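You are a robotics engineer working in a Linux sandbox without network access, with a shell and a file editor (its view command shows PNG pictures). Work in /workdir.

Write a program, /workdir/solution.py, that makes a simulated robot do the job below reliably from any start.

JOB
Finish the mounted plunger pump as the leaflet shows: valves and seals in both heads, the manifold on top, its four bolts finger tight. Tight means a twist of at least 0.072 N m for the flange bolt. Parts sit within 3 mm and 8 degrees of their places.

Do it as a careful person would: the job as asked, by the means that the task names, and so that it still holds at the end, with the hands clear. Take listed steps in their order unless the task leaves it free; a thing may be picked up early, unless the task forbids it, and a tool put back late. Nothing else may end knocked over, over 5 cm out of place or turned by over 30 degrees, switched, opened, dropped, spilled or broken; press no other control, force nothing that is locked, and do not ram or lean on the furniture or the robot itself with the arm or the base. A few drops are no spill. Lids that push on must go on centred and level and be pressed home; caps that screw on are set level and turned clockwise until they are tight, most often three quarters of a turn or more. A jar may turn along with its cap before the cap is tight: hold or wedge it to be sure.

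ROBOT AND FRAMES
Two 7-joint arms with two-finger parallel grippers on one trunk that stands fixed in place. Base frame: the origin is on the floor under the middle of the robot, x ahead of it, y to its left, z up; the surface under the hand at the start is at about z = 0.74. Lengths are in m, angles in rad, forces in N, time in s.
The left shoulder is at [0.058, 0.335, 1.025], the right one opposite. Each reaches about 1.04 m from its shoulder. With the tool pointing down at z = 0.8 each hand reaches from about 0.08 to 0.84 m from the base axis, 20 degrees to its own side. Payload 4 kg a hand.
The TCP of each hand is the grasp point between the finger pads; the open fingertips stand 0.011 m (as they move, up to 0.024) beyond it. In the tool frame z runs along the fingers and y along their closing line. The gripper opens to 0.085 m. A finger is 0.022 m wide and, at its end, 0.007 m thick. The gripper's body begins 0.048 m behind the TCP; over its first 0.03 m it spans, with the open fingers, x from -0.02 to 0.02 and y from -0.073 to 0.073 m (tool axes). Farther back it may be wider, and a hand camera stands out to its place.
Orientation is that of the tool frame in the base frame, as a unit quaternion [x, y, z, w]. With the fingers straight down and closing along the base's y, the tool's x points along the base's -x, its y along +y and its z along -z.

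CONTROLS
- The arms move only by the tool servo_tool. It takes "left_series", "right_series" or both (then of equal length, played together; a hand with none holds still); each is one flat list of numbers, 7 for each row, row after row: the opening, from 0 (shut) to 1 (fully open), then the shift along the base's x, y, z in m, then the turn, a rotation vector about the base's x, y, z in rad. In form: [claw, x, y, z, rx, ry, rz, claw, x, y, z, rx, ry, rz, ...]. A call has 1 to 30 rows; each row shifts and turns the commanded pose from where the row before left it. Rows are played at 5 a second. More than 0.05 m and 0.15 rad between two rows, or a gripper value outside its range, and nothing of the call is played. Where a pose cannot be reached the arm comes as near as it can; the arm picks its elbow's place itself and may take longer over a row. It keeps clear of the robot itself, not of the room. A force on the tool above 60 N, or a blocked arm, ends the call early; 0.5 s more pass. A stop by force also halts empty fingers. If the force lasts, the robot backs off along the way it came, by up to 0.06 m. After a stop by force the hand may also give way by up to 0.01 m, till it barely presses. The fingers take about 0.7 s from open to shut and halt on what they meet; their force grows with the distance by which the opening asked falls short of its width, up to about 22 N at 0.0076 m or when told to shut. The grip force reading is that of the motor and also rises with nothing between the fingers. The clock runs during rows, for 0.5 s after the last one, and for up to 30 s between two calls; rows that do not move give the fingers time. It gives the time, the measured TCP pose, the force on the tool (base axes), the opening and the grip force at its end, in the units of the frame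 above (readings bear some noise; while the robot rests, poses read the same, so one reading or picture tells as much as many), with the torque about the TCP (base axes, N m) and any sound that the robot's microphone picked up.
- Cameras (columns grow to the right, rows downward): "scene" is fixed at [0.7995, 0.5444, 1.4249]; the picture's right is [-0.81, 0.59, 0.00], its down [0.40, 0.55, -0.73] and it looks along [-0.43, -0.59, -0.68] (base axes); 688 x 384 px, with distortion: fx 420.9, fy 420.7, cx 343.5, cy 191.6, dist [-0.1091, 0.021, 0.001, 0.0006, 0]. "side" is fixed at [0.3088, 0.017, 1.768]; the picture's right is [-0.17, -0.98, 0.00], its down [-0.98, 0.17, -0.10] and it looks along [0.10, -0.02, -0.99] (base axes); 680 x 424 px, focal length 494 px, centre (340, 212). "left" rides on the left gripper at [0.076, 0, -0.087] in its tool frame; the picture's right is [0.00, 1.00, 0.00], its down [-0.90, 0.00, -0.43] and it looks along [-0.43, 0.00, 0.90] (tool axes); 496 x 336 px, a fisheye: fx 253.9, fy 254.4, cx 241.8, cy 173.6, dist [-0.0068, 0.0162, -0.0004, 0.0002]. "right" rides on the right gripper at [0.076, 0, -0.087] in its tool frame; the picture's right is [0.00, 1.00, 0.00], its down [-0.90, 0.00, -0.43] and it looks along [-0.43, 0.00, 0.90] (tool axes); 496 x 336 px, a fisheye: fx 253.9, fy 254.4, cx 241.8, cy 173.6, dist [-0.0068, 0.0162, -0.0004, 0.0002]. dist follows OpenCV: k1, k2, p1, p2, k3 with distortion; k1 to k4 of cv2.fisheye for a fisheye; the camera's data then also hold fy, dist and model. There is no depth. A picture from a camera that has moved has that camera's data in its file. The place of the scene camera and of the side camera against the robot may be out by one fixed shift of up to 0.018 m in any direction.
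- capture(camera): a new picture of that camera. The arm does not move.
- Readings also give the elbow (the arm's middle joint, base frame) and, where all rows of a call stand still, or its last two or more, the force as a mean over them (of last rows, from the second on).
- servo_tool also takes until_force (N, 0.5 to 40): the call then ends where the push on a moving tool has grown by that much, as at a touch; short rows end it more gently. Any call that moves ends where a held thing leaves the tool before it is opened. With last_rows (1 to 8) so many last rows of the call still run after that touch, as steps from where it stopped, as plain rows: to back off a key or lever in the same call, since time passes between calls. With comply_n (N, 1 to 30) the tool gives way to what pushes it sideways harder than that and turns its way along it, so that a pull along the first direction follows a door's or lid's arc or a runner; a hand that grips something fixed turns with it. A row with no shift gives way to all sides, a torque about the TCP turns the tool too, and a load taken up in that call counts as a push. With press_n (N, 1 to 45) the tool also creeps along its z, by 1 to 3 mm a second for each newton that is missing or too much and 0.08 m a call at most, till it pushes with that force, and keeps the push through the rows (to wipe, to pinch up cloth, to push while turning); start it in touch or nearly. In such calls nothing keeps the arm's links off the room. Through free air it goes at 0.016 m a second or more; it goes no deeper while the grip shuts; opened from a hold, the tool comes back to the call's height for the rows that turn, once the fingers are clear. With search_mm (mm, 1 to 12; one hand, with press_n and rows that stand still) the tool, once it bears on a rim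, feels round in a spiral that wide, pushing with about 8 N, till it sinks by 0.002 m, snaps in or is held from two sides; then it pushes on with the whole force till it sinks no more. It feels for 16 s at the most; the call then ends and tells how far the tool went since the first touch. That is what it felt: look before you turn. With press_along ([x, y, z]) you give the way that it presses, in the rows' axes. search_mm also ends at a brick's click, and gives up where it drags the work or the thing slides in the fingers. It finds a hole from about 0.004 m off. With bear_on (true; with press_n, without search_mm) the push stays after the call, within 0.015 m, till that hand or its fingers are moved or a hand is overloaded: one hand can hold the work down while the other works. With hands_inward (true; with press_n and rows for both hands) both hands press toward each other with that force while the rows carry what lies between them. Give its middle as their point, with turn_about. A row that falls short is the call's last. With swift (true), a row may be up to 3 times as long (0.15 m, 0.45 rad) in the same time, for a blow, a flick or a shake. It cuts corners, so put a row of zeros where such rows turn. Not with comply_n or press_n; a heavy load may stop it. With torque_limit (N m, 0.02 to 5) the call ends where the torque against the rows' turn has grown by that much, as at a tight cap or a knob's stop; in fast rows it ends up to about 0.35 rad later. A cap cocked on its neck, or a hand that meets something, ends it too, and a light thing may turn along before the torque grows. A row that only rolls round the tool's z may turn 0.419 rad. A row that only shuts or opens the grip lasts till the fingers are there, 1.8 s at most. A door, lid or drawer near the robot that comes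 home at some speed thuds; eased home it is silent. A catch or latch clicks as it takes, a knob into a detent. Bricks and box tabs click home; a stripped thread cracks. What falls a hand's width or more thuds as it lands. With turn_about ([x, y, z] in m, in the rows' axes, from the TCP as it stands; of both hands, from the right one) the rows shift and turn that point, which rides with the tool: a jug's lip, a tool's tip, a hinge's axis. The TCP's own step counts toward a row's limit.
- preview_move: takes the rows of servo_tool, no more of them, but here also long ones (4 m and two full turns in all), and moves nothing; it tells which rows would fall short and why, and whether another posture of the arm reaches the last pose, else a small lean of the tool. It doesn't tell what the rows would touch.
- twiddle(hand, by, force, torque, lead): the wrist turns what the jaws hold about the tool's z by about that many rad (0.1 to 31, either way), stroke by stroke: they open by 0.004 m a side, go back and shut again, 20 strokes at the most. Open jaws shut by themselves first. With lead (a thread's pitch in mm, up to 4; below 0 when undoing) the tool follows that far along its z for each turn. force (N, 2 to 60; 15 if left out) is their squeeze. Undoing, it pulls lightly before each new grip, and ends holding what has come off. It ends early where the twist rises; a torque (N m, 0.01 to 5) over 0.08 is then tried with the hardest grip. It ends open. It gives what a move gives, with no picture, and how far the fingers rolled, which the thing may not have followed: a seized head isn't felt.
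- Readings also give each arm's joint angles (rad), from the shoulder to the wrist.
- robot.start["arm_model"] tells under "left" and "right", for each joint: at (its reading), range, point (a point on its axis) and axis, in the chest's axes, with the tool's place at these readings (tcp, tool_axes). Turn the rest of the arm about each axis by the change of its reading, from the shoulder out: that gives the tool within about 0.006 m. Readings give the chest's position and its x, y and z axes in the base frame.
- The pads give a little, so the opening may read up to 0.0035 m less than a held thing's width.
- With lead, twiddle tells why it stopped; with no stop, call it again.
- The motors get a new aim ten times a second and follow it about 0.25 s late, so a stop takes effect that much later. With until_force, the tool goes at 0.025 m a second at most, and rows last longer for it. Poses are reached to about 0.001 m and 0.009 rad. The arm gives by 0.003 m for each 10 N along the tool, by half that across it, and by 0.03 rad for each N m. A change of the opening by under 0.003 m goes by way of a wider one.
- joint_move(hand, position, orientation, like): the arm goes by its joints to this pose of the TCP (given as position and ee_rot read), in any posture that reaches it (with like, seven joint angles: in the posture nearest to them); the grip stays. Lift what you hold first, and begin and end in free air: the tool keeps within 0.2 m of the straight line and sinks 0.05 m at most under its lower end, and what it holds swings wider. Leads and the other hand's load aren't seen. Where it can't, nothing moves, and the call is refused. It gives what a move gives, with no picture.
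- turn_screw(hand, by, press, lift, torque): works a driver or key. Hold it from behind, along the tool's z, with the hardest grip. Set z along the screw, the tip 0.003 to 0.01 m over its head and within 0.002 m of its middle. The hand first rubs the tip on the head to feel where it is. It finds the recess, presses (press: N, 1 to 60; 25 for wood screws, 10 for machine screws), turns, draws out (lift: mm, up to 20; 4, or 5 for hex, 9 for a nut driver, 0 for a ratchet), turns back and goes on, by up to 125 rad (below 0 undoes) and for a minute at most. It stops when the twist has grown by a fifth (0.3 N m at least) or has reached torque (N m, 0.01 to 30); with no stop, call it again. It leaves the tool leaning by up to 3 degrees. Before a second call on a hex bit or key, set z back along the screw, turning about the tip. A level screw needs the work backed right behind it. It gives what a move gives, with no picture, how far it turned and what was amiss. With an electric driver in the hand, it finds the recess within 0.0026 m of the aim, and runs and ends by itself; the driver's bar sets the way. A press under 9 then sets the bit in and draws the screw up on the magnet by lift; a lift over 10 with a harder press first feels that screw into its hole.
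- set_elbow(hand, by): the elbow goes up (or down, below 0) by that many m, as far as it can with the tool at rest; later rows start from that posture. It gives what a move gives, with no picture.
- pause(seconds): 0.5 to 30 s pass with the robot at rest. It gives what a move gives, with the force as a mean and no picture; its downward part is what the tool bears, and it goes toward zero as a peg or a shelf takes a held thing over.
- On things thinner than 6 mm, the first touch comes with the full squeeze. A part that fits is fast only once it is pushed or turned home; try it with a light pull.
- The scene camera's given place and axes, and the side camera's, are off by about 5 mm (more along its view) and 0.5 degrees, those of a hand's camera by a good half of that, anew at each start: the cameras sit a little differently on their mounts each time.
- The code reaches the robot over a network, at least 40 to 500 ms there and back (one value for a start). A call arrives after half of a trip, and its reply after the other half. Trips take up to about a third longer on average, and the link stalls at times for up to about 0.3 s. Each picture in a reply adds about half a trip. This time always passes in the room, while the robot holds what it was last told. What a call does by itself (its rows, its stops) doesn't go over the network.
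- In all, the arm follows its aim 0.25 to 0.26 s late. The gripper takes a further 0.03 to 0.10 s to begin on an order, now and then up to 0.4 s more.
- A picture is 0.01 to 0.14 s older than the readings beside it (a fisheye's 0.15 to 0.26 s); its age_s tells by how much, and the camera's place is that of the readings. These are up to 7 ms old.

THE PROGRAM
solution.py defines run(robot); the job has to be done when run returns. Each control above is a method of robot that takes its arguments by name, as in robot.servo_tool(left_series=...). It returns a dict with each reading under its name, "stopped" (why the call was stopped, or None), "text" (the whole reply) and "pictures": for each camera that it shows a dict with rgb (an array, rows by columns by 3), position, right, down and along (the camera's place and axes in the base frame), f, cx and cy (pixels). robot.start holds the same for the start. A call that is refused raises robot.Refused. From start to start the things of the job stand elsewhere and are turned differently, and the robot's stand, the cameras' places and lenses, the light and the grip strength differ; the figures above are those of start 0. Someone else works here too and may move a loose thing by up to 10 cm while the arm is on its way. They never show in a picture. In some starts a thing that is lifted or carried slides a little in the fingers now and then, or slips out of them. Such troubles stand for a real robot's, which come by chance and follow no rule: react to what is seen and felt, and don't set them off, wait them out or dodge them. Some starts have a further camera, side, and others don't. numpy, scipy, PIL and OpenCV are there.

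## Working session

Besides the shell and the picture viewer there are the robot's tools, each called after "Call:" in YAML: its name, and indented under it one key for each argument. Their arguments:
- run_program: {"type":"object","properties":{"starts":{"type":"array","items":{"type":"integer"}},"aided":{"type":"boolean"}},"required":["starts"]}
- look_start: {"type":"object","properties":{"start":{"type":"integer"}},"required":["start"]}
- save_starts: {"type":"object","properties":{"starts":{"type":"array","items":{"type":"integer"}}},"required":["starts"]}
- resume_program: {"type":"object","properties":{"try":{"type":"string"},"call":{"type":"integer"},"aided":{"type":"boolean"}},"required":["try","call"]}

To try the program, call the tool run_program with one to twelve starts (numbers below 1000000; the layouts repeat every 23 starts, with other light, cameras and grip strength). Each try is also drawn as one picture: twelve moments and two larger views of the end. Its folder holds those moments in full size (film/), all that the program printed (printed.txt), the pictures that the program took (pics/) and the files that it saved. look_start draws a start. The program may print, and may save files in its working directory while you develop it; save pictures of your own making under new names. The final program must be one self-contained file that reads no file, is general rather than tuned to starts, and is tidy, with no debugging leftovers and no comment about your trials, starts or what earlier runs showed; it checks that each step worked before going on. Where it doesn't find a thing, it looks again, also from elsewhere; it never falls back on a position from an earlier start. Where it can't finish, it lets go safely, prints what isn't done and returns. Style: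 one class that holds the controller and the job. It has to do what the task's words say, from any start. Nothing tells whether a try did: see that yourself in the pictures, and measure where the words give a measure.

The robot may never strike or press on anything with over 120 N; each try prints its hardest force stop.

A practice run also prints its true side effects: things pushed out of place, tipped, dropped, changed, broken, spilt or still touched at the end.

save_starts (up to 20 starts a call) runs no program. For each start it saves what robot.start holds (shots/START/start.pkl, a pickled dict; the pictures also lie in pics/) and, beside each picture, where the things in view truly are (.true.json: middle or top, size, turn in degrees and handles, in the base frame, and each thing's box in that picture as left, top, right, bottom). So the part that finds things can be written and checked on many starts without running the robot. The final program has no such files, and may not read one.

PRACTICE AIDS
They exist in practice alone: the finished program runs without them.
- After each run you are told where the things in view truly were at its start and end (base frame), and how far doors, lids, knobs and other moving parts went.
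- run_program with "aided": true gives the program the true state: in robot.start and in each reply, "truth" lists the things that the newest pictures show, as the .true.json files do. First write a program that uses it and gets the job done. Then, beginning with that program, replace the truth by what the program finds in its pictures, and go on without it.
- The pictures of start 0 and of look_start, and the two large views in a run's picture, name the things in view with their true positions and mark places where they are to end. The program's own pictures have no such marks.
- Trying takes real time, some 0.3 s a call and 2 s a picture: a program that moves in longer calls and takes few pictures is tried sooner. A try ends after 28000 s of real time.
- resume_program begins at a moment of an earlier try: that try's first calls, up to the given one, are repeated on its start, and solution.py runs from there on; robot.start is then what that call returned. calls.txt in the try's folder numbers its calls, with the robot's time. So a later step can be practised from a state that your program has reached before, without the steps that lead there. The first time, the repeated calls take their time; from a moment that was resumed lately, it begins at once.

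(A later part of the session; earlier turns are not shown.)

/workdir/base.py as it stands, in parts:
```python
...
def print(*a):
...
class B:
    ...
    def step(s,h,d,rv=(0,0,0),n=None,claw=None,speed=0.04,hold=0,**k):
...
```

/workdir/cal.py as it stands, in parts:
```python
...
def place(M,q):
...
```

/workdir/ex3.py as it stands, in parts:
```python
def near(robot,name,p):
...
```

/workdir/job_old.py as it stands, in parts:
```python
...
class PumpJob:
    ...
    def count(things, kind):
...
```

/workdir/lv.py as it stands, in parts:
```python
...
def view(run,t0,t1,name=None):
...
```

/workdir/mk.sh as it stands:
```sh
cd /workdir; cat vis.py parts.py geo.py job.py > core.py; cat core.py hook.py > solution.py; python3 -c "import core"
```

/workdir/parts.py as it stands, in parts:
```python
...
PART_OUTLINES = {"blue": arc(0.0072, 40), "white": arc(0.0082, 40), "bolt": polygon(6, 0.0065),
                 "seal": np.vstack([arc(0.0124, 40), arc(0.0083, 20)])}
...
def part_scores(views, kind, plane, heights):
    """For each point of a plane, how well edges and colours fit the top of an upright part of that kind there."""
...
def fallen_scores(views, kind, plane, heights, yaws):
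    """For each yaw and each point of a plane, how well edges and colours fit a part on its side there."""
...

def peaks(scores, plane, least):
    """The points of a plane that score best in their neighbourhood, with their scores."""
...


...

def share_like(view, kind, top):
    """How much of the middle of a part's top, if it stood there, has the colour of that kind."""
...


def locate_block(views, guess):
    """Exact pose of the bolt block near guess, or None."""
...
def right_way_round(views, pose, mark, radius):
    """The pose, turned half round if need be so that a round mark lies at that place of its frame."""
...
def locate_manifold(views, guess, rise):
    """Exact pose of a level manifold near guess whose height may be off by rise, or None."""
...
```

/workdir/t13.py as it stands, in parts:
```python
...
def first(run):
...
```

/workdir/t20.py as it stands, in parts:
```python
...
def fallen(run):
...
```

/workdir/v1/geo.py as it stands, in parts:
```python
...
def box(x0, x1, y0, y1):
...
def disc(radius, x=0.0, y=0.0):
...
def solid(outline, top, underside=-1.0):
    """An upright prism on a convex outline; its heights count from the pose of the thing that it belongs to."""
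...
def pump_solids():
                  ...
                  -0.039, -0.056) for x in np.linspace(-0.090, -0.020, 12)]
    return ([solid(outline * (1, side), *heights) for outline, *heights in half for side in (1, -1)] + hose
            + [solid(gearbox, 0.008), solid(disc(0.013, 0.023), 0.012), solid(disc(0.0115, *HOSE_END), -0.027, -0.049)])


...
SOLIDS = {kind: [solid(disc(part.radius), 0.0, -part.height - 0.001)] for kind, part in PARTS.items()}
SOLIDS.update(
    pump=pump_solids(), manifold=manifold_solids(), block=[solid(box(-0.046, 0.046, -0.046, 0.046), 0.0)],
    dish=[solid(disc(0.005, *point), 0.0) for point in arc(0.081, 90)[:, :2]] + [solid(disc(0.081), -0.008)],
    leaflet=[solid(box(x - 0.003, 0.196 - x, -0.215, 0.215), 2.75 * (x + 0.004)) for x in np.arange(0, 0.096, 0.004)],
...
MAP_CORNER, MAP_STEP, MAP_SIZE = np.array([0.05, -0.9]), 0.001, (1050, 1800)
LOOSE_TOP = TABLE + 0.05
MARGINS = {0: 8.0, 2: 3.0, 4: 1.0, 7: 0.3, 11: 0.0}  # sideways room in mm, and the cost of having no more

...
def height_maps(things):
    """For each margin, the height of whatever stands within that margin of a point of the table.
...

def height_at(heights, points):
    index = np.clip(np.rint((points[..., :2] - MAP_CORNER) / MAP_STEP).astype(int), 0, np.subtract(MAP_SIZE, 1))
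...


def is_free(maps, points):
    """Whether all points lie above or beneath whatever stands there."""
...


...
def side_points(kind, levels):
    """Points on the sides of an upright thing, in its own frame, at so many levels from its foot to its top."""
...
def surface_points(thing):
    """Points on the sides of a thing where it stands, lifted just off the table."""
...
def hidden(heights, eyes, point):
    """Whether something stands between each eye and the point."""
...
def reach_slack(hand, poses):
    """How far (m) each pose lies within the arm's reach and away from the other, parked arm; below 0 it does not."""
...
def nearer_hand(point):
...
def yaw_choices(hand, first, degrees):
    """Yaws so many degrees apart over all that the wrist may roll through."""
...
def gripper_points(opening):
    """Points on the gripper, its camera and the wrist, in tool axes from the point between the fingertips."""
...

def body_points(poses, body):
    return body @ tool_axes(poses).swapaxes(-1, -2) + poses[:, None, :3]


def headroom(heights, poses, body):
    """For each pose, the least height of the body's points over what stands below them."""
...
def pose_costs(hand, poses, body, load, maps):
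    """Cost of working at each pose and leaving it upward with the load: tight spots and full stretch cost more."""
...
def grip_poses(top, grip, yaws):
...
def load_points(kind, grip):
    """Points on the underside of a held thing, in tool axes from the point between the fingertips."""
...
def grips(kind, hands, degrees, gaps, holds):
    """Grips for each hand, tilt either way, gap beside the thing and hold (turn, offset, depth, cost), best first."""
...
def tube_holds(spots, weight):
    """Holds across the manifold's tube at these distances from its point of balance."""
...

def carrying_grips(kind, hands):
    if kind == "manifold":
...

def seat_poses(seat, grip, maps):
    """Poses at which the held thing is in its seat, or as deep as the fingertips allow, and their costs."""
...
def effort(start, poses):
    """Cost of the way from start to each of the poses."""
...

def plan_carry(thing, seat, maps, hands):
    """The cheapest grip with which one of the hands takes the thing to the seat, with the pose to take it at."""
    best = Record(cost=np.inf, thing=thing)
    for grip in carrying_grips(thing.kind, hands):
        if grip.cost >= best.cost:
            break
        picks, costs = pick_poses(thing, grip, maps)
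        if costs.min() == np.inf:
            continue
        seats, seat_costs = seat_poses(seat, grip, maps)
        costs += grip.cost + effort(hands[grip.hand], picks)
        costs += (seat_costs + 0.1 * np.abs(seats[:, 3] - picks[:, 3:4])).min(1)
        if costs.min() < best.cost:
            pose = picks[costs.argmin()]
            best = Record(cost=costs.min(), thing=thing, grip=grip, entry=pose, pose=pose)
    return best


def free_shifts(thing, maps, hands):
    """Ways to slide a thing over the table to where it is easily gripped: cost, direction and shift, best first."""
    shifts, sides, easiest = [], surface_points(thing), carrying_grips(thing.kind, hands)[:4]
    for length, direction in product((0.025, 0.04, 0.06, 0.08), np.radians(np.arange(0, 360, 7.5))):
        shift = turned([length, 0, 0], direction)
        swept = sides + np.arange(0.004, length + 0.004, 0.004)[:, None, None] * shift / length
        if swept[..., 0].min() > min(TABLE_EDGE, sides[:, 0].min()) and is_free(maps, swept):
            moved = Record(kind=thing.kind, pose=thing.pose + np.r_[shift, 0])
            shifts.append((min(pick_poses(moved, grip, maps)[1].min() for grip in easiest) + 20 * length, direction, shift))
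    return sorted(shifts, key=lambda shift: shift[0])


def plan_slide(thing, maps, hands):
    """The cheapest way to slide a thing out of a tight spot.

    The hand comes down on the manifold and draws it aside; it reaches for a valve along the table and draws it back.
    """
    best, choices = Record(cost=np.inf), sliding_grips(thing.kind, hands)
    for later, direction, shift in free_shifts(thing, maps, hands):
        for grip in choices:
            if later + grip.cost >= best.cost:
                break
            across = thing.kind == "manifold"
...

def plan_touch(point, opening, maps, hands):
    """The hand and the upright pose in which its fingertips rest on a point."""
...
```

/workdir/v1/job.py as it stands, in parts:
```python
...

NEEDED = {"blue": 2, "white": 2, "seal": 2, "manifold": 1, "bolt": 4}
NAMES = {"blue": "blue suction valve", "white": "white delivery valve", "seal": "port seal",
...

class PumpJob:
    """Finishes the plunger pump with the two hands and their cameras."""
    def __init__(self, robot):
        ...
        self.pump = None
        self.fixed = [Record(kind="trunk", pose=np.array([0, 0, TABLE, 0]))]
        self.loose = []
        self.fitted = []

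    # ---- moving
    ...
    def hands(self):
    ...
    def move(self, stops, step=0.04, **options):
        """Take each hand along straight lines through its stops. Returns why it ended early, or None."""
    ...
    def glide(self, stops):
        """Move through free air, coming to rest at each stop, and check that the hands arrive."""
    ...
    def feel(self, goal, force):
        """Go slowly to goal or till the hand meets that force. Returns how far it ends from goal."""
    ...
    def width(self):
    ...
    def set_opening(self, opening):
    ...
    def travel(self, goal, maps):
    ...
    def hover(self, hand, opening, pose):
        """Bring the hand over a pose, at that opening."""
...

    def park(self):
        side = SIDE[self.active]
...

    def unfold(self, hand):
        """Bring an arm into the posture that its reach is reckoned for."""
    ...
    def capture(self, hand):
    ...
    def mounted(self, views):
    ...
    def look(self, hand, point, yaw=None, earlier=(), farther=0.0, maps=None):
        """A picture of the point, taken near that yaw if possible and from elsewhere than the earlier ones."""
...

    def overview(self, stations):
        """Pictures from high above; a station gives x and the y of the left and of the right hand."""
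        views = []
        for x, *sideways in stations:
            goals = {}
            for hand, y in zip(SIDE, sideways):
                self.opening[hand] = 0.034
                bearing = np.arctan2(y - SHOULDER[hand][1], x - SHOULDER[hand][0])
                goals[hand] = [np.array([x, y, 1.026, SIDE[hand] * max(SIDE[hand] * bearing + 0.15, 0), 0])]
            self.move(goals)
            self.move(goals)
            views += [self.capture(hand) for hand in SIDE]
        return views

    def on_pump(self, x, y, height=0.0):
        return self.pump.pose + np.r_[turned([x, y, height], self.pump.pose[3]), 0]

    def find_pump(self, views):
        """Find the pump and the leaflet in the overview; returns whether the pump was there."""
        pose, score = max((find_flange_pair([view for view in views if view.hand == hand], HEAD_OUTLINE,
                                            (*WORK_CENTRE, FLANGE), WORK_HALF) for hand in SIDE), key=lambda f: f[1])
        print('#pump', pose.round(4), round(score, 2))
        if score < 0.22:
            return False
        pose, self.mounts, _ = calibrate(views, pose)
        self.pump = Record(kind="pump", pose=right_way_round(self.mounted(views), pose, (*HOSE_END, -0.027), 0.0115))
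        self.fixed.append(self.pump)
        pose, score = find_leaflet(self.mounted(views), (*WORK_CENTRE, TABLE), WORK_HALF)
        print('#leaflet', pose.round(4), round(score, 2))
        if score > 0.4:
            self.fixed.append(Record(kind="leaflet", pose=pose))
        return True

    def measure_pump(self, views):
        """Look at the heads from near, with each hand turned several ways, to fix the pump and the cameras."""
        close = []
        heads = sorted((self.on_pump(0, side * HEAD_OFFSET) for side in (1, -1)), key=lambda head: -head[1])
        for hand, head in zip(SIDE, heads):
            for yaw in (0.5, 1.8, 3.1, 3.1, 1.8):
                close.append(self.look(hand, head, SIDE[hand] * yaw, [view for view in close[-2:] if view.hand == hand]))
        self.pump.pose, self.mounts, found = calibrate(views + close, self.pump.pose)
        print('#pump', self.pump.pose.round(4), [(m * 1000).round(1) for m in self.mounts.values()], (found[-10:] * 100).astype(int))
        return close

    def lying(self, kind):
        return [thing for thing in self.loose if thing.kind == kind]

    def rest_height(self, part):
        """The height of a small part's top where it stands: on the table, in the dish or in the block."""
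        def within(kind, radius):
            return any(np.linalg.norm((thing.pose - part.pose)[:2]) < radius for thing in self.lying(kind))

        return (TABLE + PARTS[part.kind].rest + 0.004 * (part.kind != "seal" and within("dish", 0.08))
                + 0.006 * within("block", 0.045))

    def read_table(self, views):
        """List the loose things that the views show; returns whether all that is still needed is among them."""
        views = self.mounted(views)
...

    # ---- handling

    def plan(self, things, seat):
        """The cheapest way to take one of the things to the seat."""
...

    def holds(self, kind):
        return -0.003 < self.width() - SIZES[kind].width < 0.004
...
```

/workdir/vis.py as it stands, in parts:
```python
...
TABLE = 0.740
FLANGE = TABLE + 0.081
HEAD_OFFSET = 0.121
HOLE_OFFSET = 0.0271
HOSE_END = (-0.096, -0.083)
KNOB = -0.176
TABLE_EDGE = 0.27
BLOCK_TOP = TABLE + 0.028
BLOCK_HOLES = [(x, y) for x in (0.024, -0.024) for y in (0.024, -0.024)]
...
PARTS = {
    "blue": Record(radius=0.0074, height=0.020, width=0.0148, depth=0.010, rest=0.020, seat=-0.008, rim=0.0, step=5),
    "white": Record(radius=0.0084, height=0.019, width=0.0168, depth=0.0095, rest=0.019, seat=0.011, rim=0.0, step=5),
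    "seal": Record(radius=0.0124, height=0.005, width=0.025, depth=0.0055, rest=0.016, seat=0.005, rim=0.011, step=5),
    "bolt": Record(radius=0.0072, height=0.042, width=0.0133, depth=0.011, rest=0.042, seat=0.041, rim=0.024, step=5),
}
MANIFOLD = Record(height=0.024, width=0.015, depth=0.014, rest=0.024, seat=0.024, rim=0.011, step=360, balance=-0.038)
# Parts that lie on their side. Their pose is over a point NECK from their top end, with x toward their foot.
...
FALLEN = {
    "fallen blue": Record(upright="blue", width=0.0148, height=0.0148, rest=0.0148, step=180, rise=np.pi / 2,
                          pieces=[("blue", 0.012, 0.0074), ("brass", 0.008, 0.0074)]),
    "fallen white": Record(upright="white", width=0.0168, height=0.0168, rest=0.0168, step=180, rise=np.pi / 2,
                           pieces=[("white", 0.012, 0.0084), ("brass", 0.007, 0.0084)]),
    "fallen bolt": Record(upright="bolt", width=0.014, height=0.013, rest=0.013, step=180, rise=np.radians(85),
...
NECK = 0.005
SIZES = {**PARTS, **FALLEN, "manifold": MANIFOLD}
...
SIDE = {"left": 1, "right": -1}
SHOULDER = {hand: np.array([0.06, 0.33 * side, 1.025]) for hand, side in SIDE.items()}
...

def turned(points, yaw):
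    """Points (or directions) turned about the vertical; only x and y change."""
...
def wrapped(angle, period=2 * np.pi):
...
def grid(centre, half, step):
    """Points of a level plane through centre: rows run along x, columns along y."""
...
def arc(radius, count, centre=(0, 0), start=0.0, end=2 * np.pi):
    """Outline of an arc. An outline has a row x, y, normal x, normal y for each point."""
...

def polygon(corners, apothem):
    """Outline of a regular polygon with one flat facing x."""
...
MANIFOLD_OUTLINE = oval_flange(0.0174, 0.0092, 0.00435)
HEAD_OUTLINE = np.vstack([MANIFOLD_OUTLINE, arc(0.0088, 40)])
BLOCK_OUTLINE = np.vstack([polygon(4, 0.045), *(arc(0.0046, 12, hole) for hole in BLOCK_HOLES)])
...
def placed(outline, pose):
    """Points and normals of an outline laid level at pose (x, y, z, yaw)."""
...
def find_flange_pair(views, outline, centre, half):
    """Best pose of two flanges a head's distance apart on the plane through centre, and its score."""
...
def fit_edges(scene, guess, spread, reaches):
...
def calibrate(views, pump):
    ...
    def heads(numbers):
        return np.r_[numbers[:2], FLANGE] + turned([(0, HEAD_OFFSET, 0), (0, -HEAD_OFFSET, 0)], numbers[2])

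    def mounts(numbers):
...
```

```bash
cd /workdir && python3 - <<'EOF'
def sub(s,a,b):
    assert s.count(a)==1,(s.count(a),a)
    return s.replace(a,b)
def cut(s,a,b,new):
    i=s.index(a);j=s.index(b,i) if b else len(s)
    return s[:i]+new+s[j:]
s=open('vis.py').read()
s=sub(s,'TABLE_EDGE = 0.27\n','')
s=s.replace('step=180','step=360')
open('vis.py','w').write(s)

s=open('parts.py').read()
s=cut(s,'def peaks(','def share_like','''def postures(kind, floor):
    """How a small part rests over a floor, as laid out and after a fall: what it then counts as, and its top."""
    if kind == "seal":
        return [(kind, TABLE + PARTS[kind].rest), (kind, floor + PARTS[kind].height)]
    return [(posture, floor + SIZES[posture].rest) for posture in (kind, f"fallen {kind}")]


def scan(views, kind, centre, half, step, heights):
    """Poses of a small part on a grid about centre, each with its best yaw, and their scores."""
    plane = grid(centre, half, step)
    if kind in PARTS:
        return np.dstack([plane, 0 * plane[..., 0]]), part_scores(views, kind, plane, heights)
    yaws = np.radians(np.arange(0, 360, 15 if step > 0.001 else 5))
    scores = fallen_scores(views, kind, plane - (0, 0, FALLEN[kind].height / 2), heights, yaws)
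    return np.dstack([plane, yaws[scores.argmax(0)]]), scores.max(0)


def find_parts(views, dropped, centre, half, maps):
    """All that looks like a small part on the table, in the dish or in the block, as laid out or as dropped."""
    seen = []
    for kind, top in (postures(part, TABLE + 0.001)[dropped] for part in PARTS):
        poses, scores = scan(views, kind, (*centre, top), half, 0.0012, maps[0])
        ground = height_at(maps[7 if kind == "fallen bolt" else 0], poses)
        scores *= (ground < KERB) | ((kind == "bolt") & (np.abs(ground - BLOCK_TOP) < 0.001))
        scores *= 1.3 if kind in ("fallen blue", "fallen white") else 1
        window = 61 if kind == "fallen bolt" else 9
        tops = (scores > 0.45) & (scores == cv2.dilate(scores, np.ones((window, window))))
        seen += [Record(kind=kind, pose=pose, score=score) for pose, score in zip(poses[tops], scores[tops])]
    return seen


def choose_parts(seen, wanted):
    """Of the parts seen, the best ones that lie apart, up to the number wanted of each kind."""
    apart = []
    for part in sorted(seen, key=lambda part: -part.score):
        if all(np.linalg.norm((part.pose - other.pose)[:2]) > 0.014 for other in apart):
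            apart.append(part)
    return [part for kind in PARTS for part in [part for part in apart if upright(part.kind) == kind][:wanted[kind]]]


def best_near(views, kind, centre, within, step, heights):
    """The best pose of a small part within that distance of centre, with its kind and score."""
    poses, scores = scan(views, kind, centre, within + (0.02 if kind in PARTS else 0.04), step, heights)
    scores *= np.linalg.norm(poses[..., :3] - centre, axis=-1) <= within
    return Record(kind=kind, pose=poses[np.unravel_index(scores.argmax(), scores.shape)], score=scores.max())


def locate_part(views, part, heights):
    """Kind and exact pose of a small part, upright or fallen, near where it is thought to be, or None."""
    floor = min(height_at(heights, part.pose), KERB)
    trials = postures(upright(part.kind), floor) if part.pose[2] < LOOSE_TOP else [(part.kind, part.pose[2])]
    best = max((best_near(views, kind, np.r_[part.pose[:2], top], 0.037 if kind == "fallen bolt" else 0.012,
                          0.0006 if kind in PARTS else 0.001, heights) for kind, top in trials),
               key=lambda trial: trial.score)
    if best.score < 0.4:
        return None
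    if best.kind in FALLEN:
        return best
    outline = PART_OUTLINES[best.kind]
    if best.kind == "bolt":
        best.pose[3] = find_outline(views, outline, best.pose, 0.012, np.radians(np.arange(0, 60, 5)), 0.0004)[0][3]

    def scene(pose):
        return [(view, *placed(outline, pose)) for view in views]

    rise = 0.003 if best.kind == "seal" else 0.001
    best.pose, found = fit_edges(scene, best.pose, [0.002, 0.002, rise, 0.1], (3, 3, 2, 1.5))
    return best if sum(share.mean() > 0.4 for share in found) > 1 else None


def is_still_there(view, thing, maps):
    """Whether the view, unless something hides the thing from it, shows it where it was."""
    if thing.kind != "manifold":
        return (hidden(maps[7], view.eye, thing.pose[:3])
                or best_near([view], thing.kind, thing.pose[:3], 0.003, 0.0008, maps[0]).score > 0.25)
    end = min(flange_middles(thing.pose), key=lambda end: (end - view.eye) @ view.axes[:, 1])
    pose, score = find_outline([view], MANIFOLD_OUTLINE, end, 0.045, thing.pose[3:], 0.001)
    return hidden(maps[11], view.eye, end) or (score > 0.2 and np.linalg.norm(pose[:3] - end) < 0.004)


''')
open('parts.py','w').write(s)

s=open('vis.py').read()
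s=sub(s,'''def turned(points, yaw):''','''def upright(kind):
    return FALLEN[kind].upright if kind in FALLEN else kind


def turned(points, yaw):''')
s=sub(s,'''def polygon(corners''','''def flange_middles(pose):
    """The middles of the two flanges of the pump or the manifold at that pose."""
    return pose[:3] + turned([(0, -HEAD_OFFSET, 0), (0, HEAD_OFFSET, 0)], pose[3])


def polygon(corners''')
s=sub(s,'''        return np.r_[numbers[:2], FLANGE] + turned([(0, HEAD_OFFSET, 0), (0, -HEAD_OFFSET, 0)], numbers[2])
''','''        return flange_middles(np.r_[numbers[:2], FLANGE, numbers[2]])
''')
s=sub(s,'BLOCK_TOP =','''KERB = TABLE + 0.006
LOOSE_TOP = TABLE + 0.05
BLOCK_TOP =''')
open('vis.py','w').write(s)

s=open('geo.py').read()
s=sub(s,'LOOSE_TOP = TABLE + 0.05\n','')
s=sub(s,'''    return ([solid(outline * (1, side), *heights)''','''    return ([solid(outline * (1, side), *heights)''')
s=sub(s,'''SOLIDS.update(
    pump=''','''SOLIDS.update({kind: [solid(box(-NECK, PARTS[part.upright].height - NECK, -part.width / 2, part.width / 2), 0.0)]
               for kind, part in FALLEN.items()})
SOLIDS.update(
    edges=[solid(box(*bounds), 0.0005) for bounds in ((-1, -0.294, -1, 1), (-1, 1, 0.59, 1.5), (-1, 1, -1.5, -0.59))],
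    pump=''')
s=sub(s,'dish=[solid(disc(0.005, *point), 0.0) for point in arc(0.081, 90)[:, :2]] + [solid(disc(0.081), -0.008)]',
        'dish=[solid(disc(0.004, *point), 0.0) for point in arc(0.081, 120)[:, :2]] + [solid(disc(0.081), -0.009)]')
s=cut(s,'def carrying_grips','def seat_poses','''def fallen_holds(kind):
    """Holds across a fallen part with the hand heading toward its foot or its top, the lowest first."""
    return [(turn, 0.005 * np.cos(turn), SIZES[kind].height - lift, 100 * lift)
            for turn in (0, np.pi) for lift in (0.003, 0.0055, 0.0085, 0.0105)]


def carrying_grips(kind, hands):
    if kind == "manifold":
        return grips(kind, hands, (0, 8, 15, 22), (0.007, 0.004), tube_holds((0, 0.012, -0.008), 60))
    if kind in FALLEN:
        return grips(kind, hands, (0, 15, 30), (0.007, 0.004), fallen_holds(kind))
    depth = SIZES[kind].depth
    holds = [(np.pi / 2, offset, deep, 200 * abs(offset) + 300 * (depth - deep))
             for offset in (0, 0.005, -0.005) for deep in (depth, 0.004 if kind == "seal" else 0.006)]
    return grips(kind, hands, (0, 8, 15, 22, 30, 38, 45), (0.007, 0.004), holds)


def righting_grips(kind, hands):
    """Grips on a fallen part whose fingers slant toward its foot: tilting the hand the other way stands it up."""
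    return [grip for grip in grips(kind, hands, (38, 52), (0.007, 0.004), fallen_holds(kind))
            if grip.tilt * np.cos(grip.turn) > 0]


def righted(kind, grip):
    """What a righting grip is to the part once that stands."""
    size, side = FALLEN[kind], np.sign(grip.tilt)
    return Record(hand=grip.hand, tilt=grip.tilt - side * size.rise, turn=np.pi / 2,
                  offset=side * (size.height / 2 - grip.depth), depth=NECK + side * grip.offset)


def sliding_grips(kind, hands):
    if kind == "manifold":
        return grips(kind, hands, (0, 15, 30), (0.007,), tube_holds((0, 0.025, -0.02, 0.05, -0.045, 0.075, 0.1), 20))
    holds = [(0.0, offset, SIZES[kind].height - 0.0115, 200 * abs(offset)) for offset in (0, 0.002, -0.002)]
    return grips(kind, hands, (0, 30, 45, 55, 64), (0.005, 0.0025), holds) if kind in ("blue", "white") else []


def pick_poses(thing, grip, maps):
    """Poses at which the grip can be taken, and their costs."""
    size, square = SIZES[thing.kind], thing.pose[3] + grip.turn
    poses = grip_poses(thing.pose, grip, yaw_choices(grip.hand, square, size.step))
    costs = pose_costs(grip.hand, poses, gripper_points(grip.opening), load_points(thing.kind, grip), maps)
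    costs[headroom(maps[0], poses, finger_tips(size.width + 0.002)) < 0] = np.inf
    if thing.kind == "bolt":
        costs += 4 * np.abs(wrapped(poses[:, 3] - square, np.pi / 3))
    if thing.kind == "manifold" and thing.pose[2] < LOOSE_TOP:
        sides = surface_points(thing)
        costs += min((cost for margin, cost in MARGINS.items()
                      if margin and height_at(maps[margin], sides).max() < KERB + 0.001), default=np.inf)
    return poses, costs


''')
s=sub(s,'''def body_points(poses, body):''','''def finger_tips(opening):
    points = gripper_points(opening)
    return points[points[:, 2] > -0.01]


def body_points(poses, body):''')
s=cut(s,'def plan_carry','def plan_touch','''def plan_carry(thing, seat, maps, hands):
    """The cheapest grip with which one of the hands takes the thing to the seat, with the pose to take it at."""
    best = Record(cost=np.inf, thing=thing, seat=seat)
    righting = thing.kind in FALLEN and seat.kind in PARTS
    for grip in (righting_grips if righting else carrying_grips)(thing.kind, hands):
        if grip.cost >= best.cost:
            break
        picks, costs = pick_poses(thing, grip, maps)
        if costs.min() == np.inf:
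            continue
        seats, seat_costs = seat_poses(seat, righted(thing.kind, grip) if righting else grip, maps)
        costs += grip.cost + effort(hands[grip.hand], picks)
        costs += (seat_costs + 0.1 * np.abs(seats[:, 3] - picks[:, 3:4])).min(1)
        if costs.min() < best.cost:
            pose = picks[costs.argmin()]
            best = Record(cost=costs.min(), thing=thing, seat=seat, grip=grip, entry=pose, pose=pose)
    return best


def awkwardness(thing, maps):
    """The cost of taking a thing with the plainest grips, or of righting a fallen one."""
    plain = righting_grips(thing.kind, SIDE) if thing.kind in FALLEN else carrying_grips(thing.kind, SIDE)[:4]
    return min(pick_poses(thing, grip, maps)[1].min() for grip in plain)


def free_places(kind, near, maps, avoid):
    """A few seats on bare table near a point, away from the points to avoid, where a thing is easily taken again."""
    bare = np.uint8(maps[0] < TABLE + 0.001)
    bare[map_index(np.reshape(avoid, (-1, 3)))] = 0
    room = MAP_STEP * cv2.distanceTransform(bare, cv2.DIST_L2, 3)
    spots = grid((*near[:2], TABLE + SIZES[kind].rest), 0.36, 0.03).reshape(-1, 3)
    places = []
    for yaw in np.radians(np.arange(0, 360, 360 if kind in PARTS else 15)):
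        gaps = height_at(room, spots[:, None] + turned(side_points(kind, 1), yaw)).min(1)
        costs = 5 * np.linalg.norm(spots[:, :2] - near[:2], axis=1) - 40 * np.minimum(gaps, 0.08) + 3 * spots[:, 0]
        places += [Record(kind=kind, pose=np.r_[spot, yaw], floor=TABLE, cost=cost)
                   for spot, cost in zip(spots[gaps > 0.015], costs[gaps > 0.015])]
    places = sorted(places, key=lambda place: place.cost)[:80]
    return sorted(places, key=lambda place: place.cost + awkwardness(place, maps))[:8]


def free_shifts(thing, maps):
    """Ways to slide a thing over the table to where it is easily gripped: cost, direction and shift, best first."""
    shifts, sides = [], surface_points(thing)
    for length, direction in product((0.025, 0.04, 0.06, 0.08), np.radians(np.arange(0, 360, 5))):
        shift = turned([length, 0, 0], direction)
        if is_free(maps, sides + np.arange(0.004, length + 0.004, 0.004)[:, None, None] * shift / length):
            moved = Record(kind=thing.kind, pose=thing.pose + np.r_[shift, 0])
            shifts.append((awkwardness(moved, maps) + 20 * length, direction, shift))
    return sorted(shifts, key=lambda shift: shift[0])


def plan_slide(thing, maps, hands):
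    """The cheapest way to slide a thing out of a tight spot.

    The hand comes down on the manifold and draws it aside; it reaches for a valve along the table and draws it back.
    """
    best, choices = Record(cost=np.inf, thing=thing), sliding_grips(thing.kind, hands)
    across = thing.kind == "manifold"
    for later, direction, shift in free_shifts(thing, maps) if choices else []:
        for grip in choices:
            if later + grip.cost >= best.cost:
                break
            yaws = yaw_choices(grip.hand, *((thing.pose[3] + grip.turn, 360) if across else (direction, 180)))
            poses, body = grip_poses(thing.pose, grip, yaws), gripper_points(grip.opening)
            poses = poses[reach_slack(grip.hand, poses) > 0]
            poses = poses[[is_free(maps, body_points(pose[None], body)) for pose in poses]]
            if not len(poses):
                continue
            ends = poses + np.r_[shift, 0, 0]
            entries = poses if across else ends
            costs = np.maximum(*(pose_costs(grip.hand, at, body, body[:0], maps) for at in (entries, ends)))
            costs += later + grip.cost + effort(hands[grip.hand], poses)
            for cost, entry, pose, end in zip(costs, entries, poses, ends):
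                if cost < best.cost and is_free(maps, body_points(np.linspace(pose, end, 20), body)):
                    best = Record(cost=cost, thing=thing, grip=grip, entry=entry, pose=pose, shift=shift)
    return best


def low_points(plan):
    """Where the hand comes down among the loose things on its way to a planned grip."""
    points = body_points(np.linspace(plan.entry, plan.pose, 5), gripper_points(plan.grip.opening))
    return points[points[..., 2] < LOOSE_TOP + 0.01]


''')
s=cut(s,'def height_at','def is_free','''def map_index(points):
    index = np.clip(np.rint((points[..., :2] - MAP_CORNER) / MAP_STEP).astype(int), 0, np.subtract(MAP_SIZE, 1))
    return index[..., 0], index[..., 1]


def height_at(heights, points):
    return heights[map_index(points)]


''')
s=sub(s,"poses = poses[[is_free(maps, body_points(pose[None], body)) for pose in poses]]","poses = poses[np.array([is_free(maps, points) for points in body_points(poses, body)], bool)]")
open('geo.py','w').write(s)

s=open('job.py').read()
s=cut(s,'NEEDED = ','class PumpJob','''HEADS = (-HEAD_OFFSET, HEAD_OFFSET)
STEPS = [*((kind, 0, y) for kind in ("blue", "white", "seal") for y in HEADS), ("manifold", 0, 0),
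         *(("bolt", x, y) for y in HEADS for x in (HOLE_OFFSET, -HOLE_OFFSET))]
NAMES = {"blue": "blue suction valve", "white": "white delivery valve", "seal": "port seal",
         "manifold": "manifold", "bolt": "flange bolt", "block": "bolt block"}
NAMES.update({kind: f"fallen {NAMES[part.upright]}" for kind, part in FALLEN.items()})
WORK_CENTRE, WORK_HALF = (0.55, 0.0), (0.32, 0.7)
INNER_STATIONS = [(0.5, 0.33, -0.11), (0.36, 0.33, -0.11), (0.36, 0.11, -0.33),
                  (0.5, 0.11, -0.33), (0.64, 0.11, -0.33), (0.64, 0.33, -0.11)]
OUTER_STATIONS = [(0.58, 0.52, -0.52), (0.45, 0.55, -0.55), (0.32, 0.55, -0.55)]
POSTURE = [0.0, 0.25, 0.0, 1.5, 0.0, 1.4, 2.55]
ATTEMPTS = 6
# The cost of a grip above which room is made first, and the cost of moving a thing out of the way.
AWKWARD = {"manifold": 4.0, "bolt": 4.5, "blue": 8.0, "white": 8.0, "seal": 8.0}
BOTHER = {"manifold": 5.0, "bolt": 2.0, "blue": 3.0, "white": 3.0}


''')
s=sub(s,'''        self.fixed = [Record(kind="trunk", pose=np.array([0, 0, TABLE, 0]))]
        self.loose = []
        self.fitted = []
''','''        self.unsure = True
        self.measured = False
        self.fixed = [Record(kind="trunk", pose=np.array([0, 0, TABLE, 0]))]
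        self.loose = []
        self.fitted = []
''')
s=cut(s,'    def overview(','    def on_pump','''    def overview(self, stations):
        """Pictures from high above; a station gives x and the y of the left and of the right hand."""
        self.park()
        views = []
        for x, *sideways in stations:
            goals = {}
            for hand, y in zip(SIDE, sideways):
                self.opening[hand] = 0.034
                bearing = np.arctan2(y - SHOULDER[hand][1], x - SHOULDER[hand][0])
                goals[hand] = [np.array([x, y, 1.026, SIDE[hand] * max(SIDE[hand] * bearing + 0.15, 0), 0])]
            self.move(goals)
            self.move(goals)
            views += [self.capture(hand) for hand in SIDE]
        self.glide({hand: [self.parking(hand)] for hand in SIDE})
        return views

''')
s=cut(s,'    def park(','    def unfold','''    def parking(self, hand):
        side = SIDE[hand]
        return np.array([0.35, 0.45 * side, 0.98, side * np.clip(side * self.pose(hand)[3], 0.9, 4), 0])

    def park(self):
        self.travel(self.parking(self.active), self.maps())

''')
s=cut(s,'    def find_pump','    # ---- handling','''    def find_pump(self, views):
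        """Find the pump and the leaflet in the overview; returns whether the pump was there."""
        pose, score = max((find_flange_pair([view for view in views if view.hand == hand], HEAD_OUTLINE,
                                            (*WORK_CENTRE, FLANGE), WORK_HALF) for hand in SIDE), key=lambda f: f[1])
        print('#pump', pose.round(4), round(score, 2))
        if score < 0.22:
            return False
        pose, self.mounts, _ = calibrate(views, pose)
        self.pump = Record(kind="pump", pose=right_way_round(self.mounted(views), pose, (*HOSE_END, -0.027), 0.0115))
        self.fixed[1:] = [self.pump, Record(kind="edges", pose=self.on_pump(0, 0, KERB - FLANGE))]
        pose, score = find_leaflet(self.mounted(views), (*WORK_CENTRE, TABLE), WORK_HALF)
        print('#leaflet', pose.round(4), round(score, 2))
        if score > 0.4:
            self.fixed.append(Record(kind="leaflet", pose=pose))
        return True

    def measure_pump(self, views):
        """Find the pump, then look at its heads from near, turning each hand, to fix its pose and the cameras'."""
        if not self.find_pump(views) and not self.find_pump(views + self.overview(OUTER_STATIONS)):
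            raise RuntimeError("the pump was not found")
        close = []
        for hand, head in zip(SIDE, sorted(flange_middles(self.pump.pose), key=lambda head: -head[1])):
            for yaw in (0.5, 1.8, 3.1, 3.1, 1.8):
                earlier = [view for view in close[-2:] if view.hand == hand]
                close.append(self.look(hand, head, SIDE[hand] * yaw, earlier))
        self.pump.pose, self.mounts, found = calibrate(views + close, self.pump.pose)
        print('#pump', self.pump.pose.round(4), [(m * 1000).round(1) for m in self.mounts.values()], (found[-10:] * 100).astype(int))
        self.measured = np.median(found[len(views):].reshape(len(SIDE), -1), axis=1).min() > 0.5
        if not self.measured:
            raise RuntimeError("the pictures of the pump do not agree")
        return close

    def spare(self, kind):
        """The loose things of a kind, upright or fallen."""
        return [thing for thing in self.loose if upright(thing.kind) == kind]

    def wanted(self, kind):
        """How many parts of a kind are still to be fitted."""
        return sum(step[0] == kind for step in STEPS[len(self.fitted):])

    def is_missing(self, kind):
        return len(self.spare(kind)) < self.wanted(kind)

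    def read_table(self, views):
        """List the loose things that the views show; returns whether all that is still needed is surely among them."""
        views, centre, half = self.mounted(views), self.on_pump(-0.02, 0)[:2], (0.29, 0.6)
        large, seen = [], []
        for kind, outline, top, yaws in (("block", BLOCK_OUTLINE, BLOCK_TOP, np.radians(np.arange(-45, 45, 3))),
                                         ("dish", arc(0.083, 120), TABLE + 0.013, [0.0])):
            pose, score = find_outline(views, outline, (*centre, top), half, yaws)
            print('#', kind, pose.round(4), round(score, 2))
            if score > 0.3:
                large.append(Record(kind=kind, pose=pose))
        if self.wanted("manifold"):
            pose, score = find_flange_pair(views, MANIFOLD_OUTLINE, (*centre, TABLE + MANIFOLD.rest), half)
            print('#manifold', pose.round(4), round(score, 2))
            if score > 0.22:
                large.append(Record(kind="manifold", pose=right_way_round(views, pose, (0, KNOB, 0.024), 0.0158)))
        maps = height_maps(self.fixed + self.fitted + large)
        for dropped in (False, True):
            seen += find_parts(views, dropped, centre, half, maps)
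            parts = choose_parts(seen, {kind: self.wanted(kind) for kind in PARTS})
            print('#parts', *[f'{p.kind} {p.pose[:2].round(3)} {p.score:.2f}' for p in parts])
            for part in parts:
                part.pose[2] = dict(postures(upright(part.kind), floor_at(maps[0], part.pose))).get(part.kind)
            self.loose = large + parts
            if not any(map(self.is_missing, (*PARTS, "manifold"))) and all(part.score > 0.5 for part in parts):
                return True
        return False

    def survey(self):
        """Find everything on the table, looking from more places as long as something is missing."""
        views = self.overview(INNER_STATIONS)
        if not self.measured:
            views += self.measure_pump(views)
        if self.read_table(views):
            return
        views += self.overview(OUTER_STATIONS)
        if self.read_table(views):
            return
        for side in (-1, 1):
            for x, y in ((0.07, 0.08), (0, 0.18), (-0.06, 0.12), (-0.13, 0.07)):
                spot = self.on_pump(x, side * y, -0.07)
                views.append(self.look(nearer_hand(spot), spot, farther=0.08))
        self.read_table(views)

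    def locate(self, hand, thing, yaw=None):
        """Look at a thing from near, from more places if need be, and correct its pose."""
        maps, views = self.maps(thing), []
        for _ in range(3):
            if thing.kind == "manifold":
                for end in flange_middles(thing.pose):
                    views.append(self.look(hand, end, yaw, views[-2:-1], farther=0.03))
                found = locate_manifold(self.mounted(views), thing.pose, 0.0003)
            else:
                for _ in range(1 if views else 2):
                    views.append(self.look(hand, thing.pose, yaw, views, maps=maps))
                found = (locate_block(self.mounted(views), thing.pose) if thing.kind == "block"
                         else locate_part(self.mounted(views), thing, maps[0]))
            print('#located', thing.kind, None if found is None else (found.pose.round(4), ((found.pose - thing.pose)[:3] * 1000).round(1), found.kind))
            if found:
                thing.kind, thing.pose = found.kind, found.pose
                return
        raise RuntimeError(f"the {NAMES[thing.kind]} is not where it was")

''')
s=cut(s,'    def plan(','    def holds','''    def plan(self, things, seats):
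        """The cheapest way to take one of the things to one of the seats."""
        plans = []
        for thing in things:
            maps = self.maps(thing)
            plans += [plan_carry(thing, seat, maps, self.hands()) for seat in seats]
        return min(plans, key=lambda plan: plan.cost)

    def prepared(self, thing, planner):
        """What the planner makes of a thing once the hand that is to take it has looked at it from near."""
        plan = planner()
        if plan.cost < np.inf:
            self.locate(plan.grip.hand, thing, plan.pose[3])
        else:
            self.locate(nearer_hand(thing.pose), thing)
        return planner()

    def pick(self, plan):
        """Take the planned grip, and note where on the thing the fingers came to lie."""
        thing = plan.thing
        if plan.cost == np.inf:
            raise RuntimeError(f"the {NAMES[thing.kind]} cannot be reached")
        grip = plan.grip
        print('#plan', thing.kind.replace(' ', '_'), round(plan.cost, 2), plan.pose.round(3), *[v if isinstance(v, str) else f'{k[0]}{float(v):.3f}' for k, v in vars(grip).items()])
        self.hover(grip.hand, grip.opening, plan.entry)
        if not is_still_there(*self.mounted([self.capture(grip.hand)]), thing, self.maps(thing)):
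            raise RuntimeError(f"the {NAMES[thing.kind]} has been moved")
        for goal in np.unique([plan.entry, plan.pose], axis=0)[:0]:
            pass
        for goal in [plan.pose] if np.allclose(plan.entry, plan.pose) else [plan.entry, plan.pose]:
            if np.linalg.norm(self.feel(goal, 4)) > 0.003:
                self.feel(plan.entry, 15)
                raise RuntimeError(f"the fingers met something on the way to the {NAMES[thing.kind]}")
        self.set_opening(0.0)
        print('#at pick', ((self.pose(grip.hand) - plan.pose) * 1000).round(1), self.width())
        if not self.holds(thing.kind):
            self.set_opening(grip.opening)
            self.feel(plan.entry, 15)
            raise RuntimeError(f"the {NAMES[thing.kind]} is not between the fingers")
        pose = self.pose(grip.hand)
        grip.offset, _, height = turned(pose[:3] - thing.pose[:3], -pose[3])
        grip.depth = -height
        self.loose = [other for other in self.loose if other is not thing]
        self.held = plan

''')
open('job.py','w').write(s)
EOF
```

```text
(no output)
```

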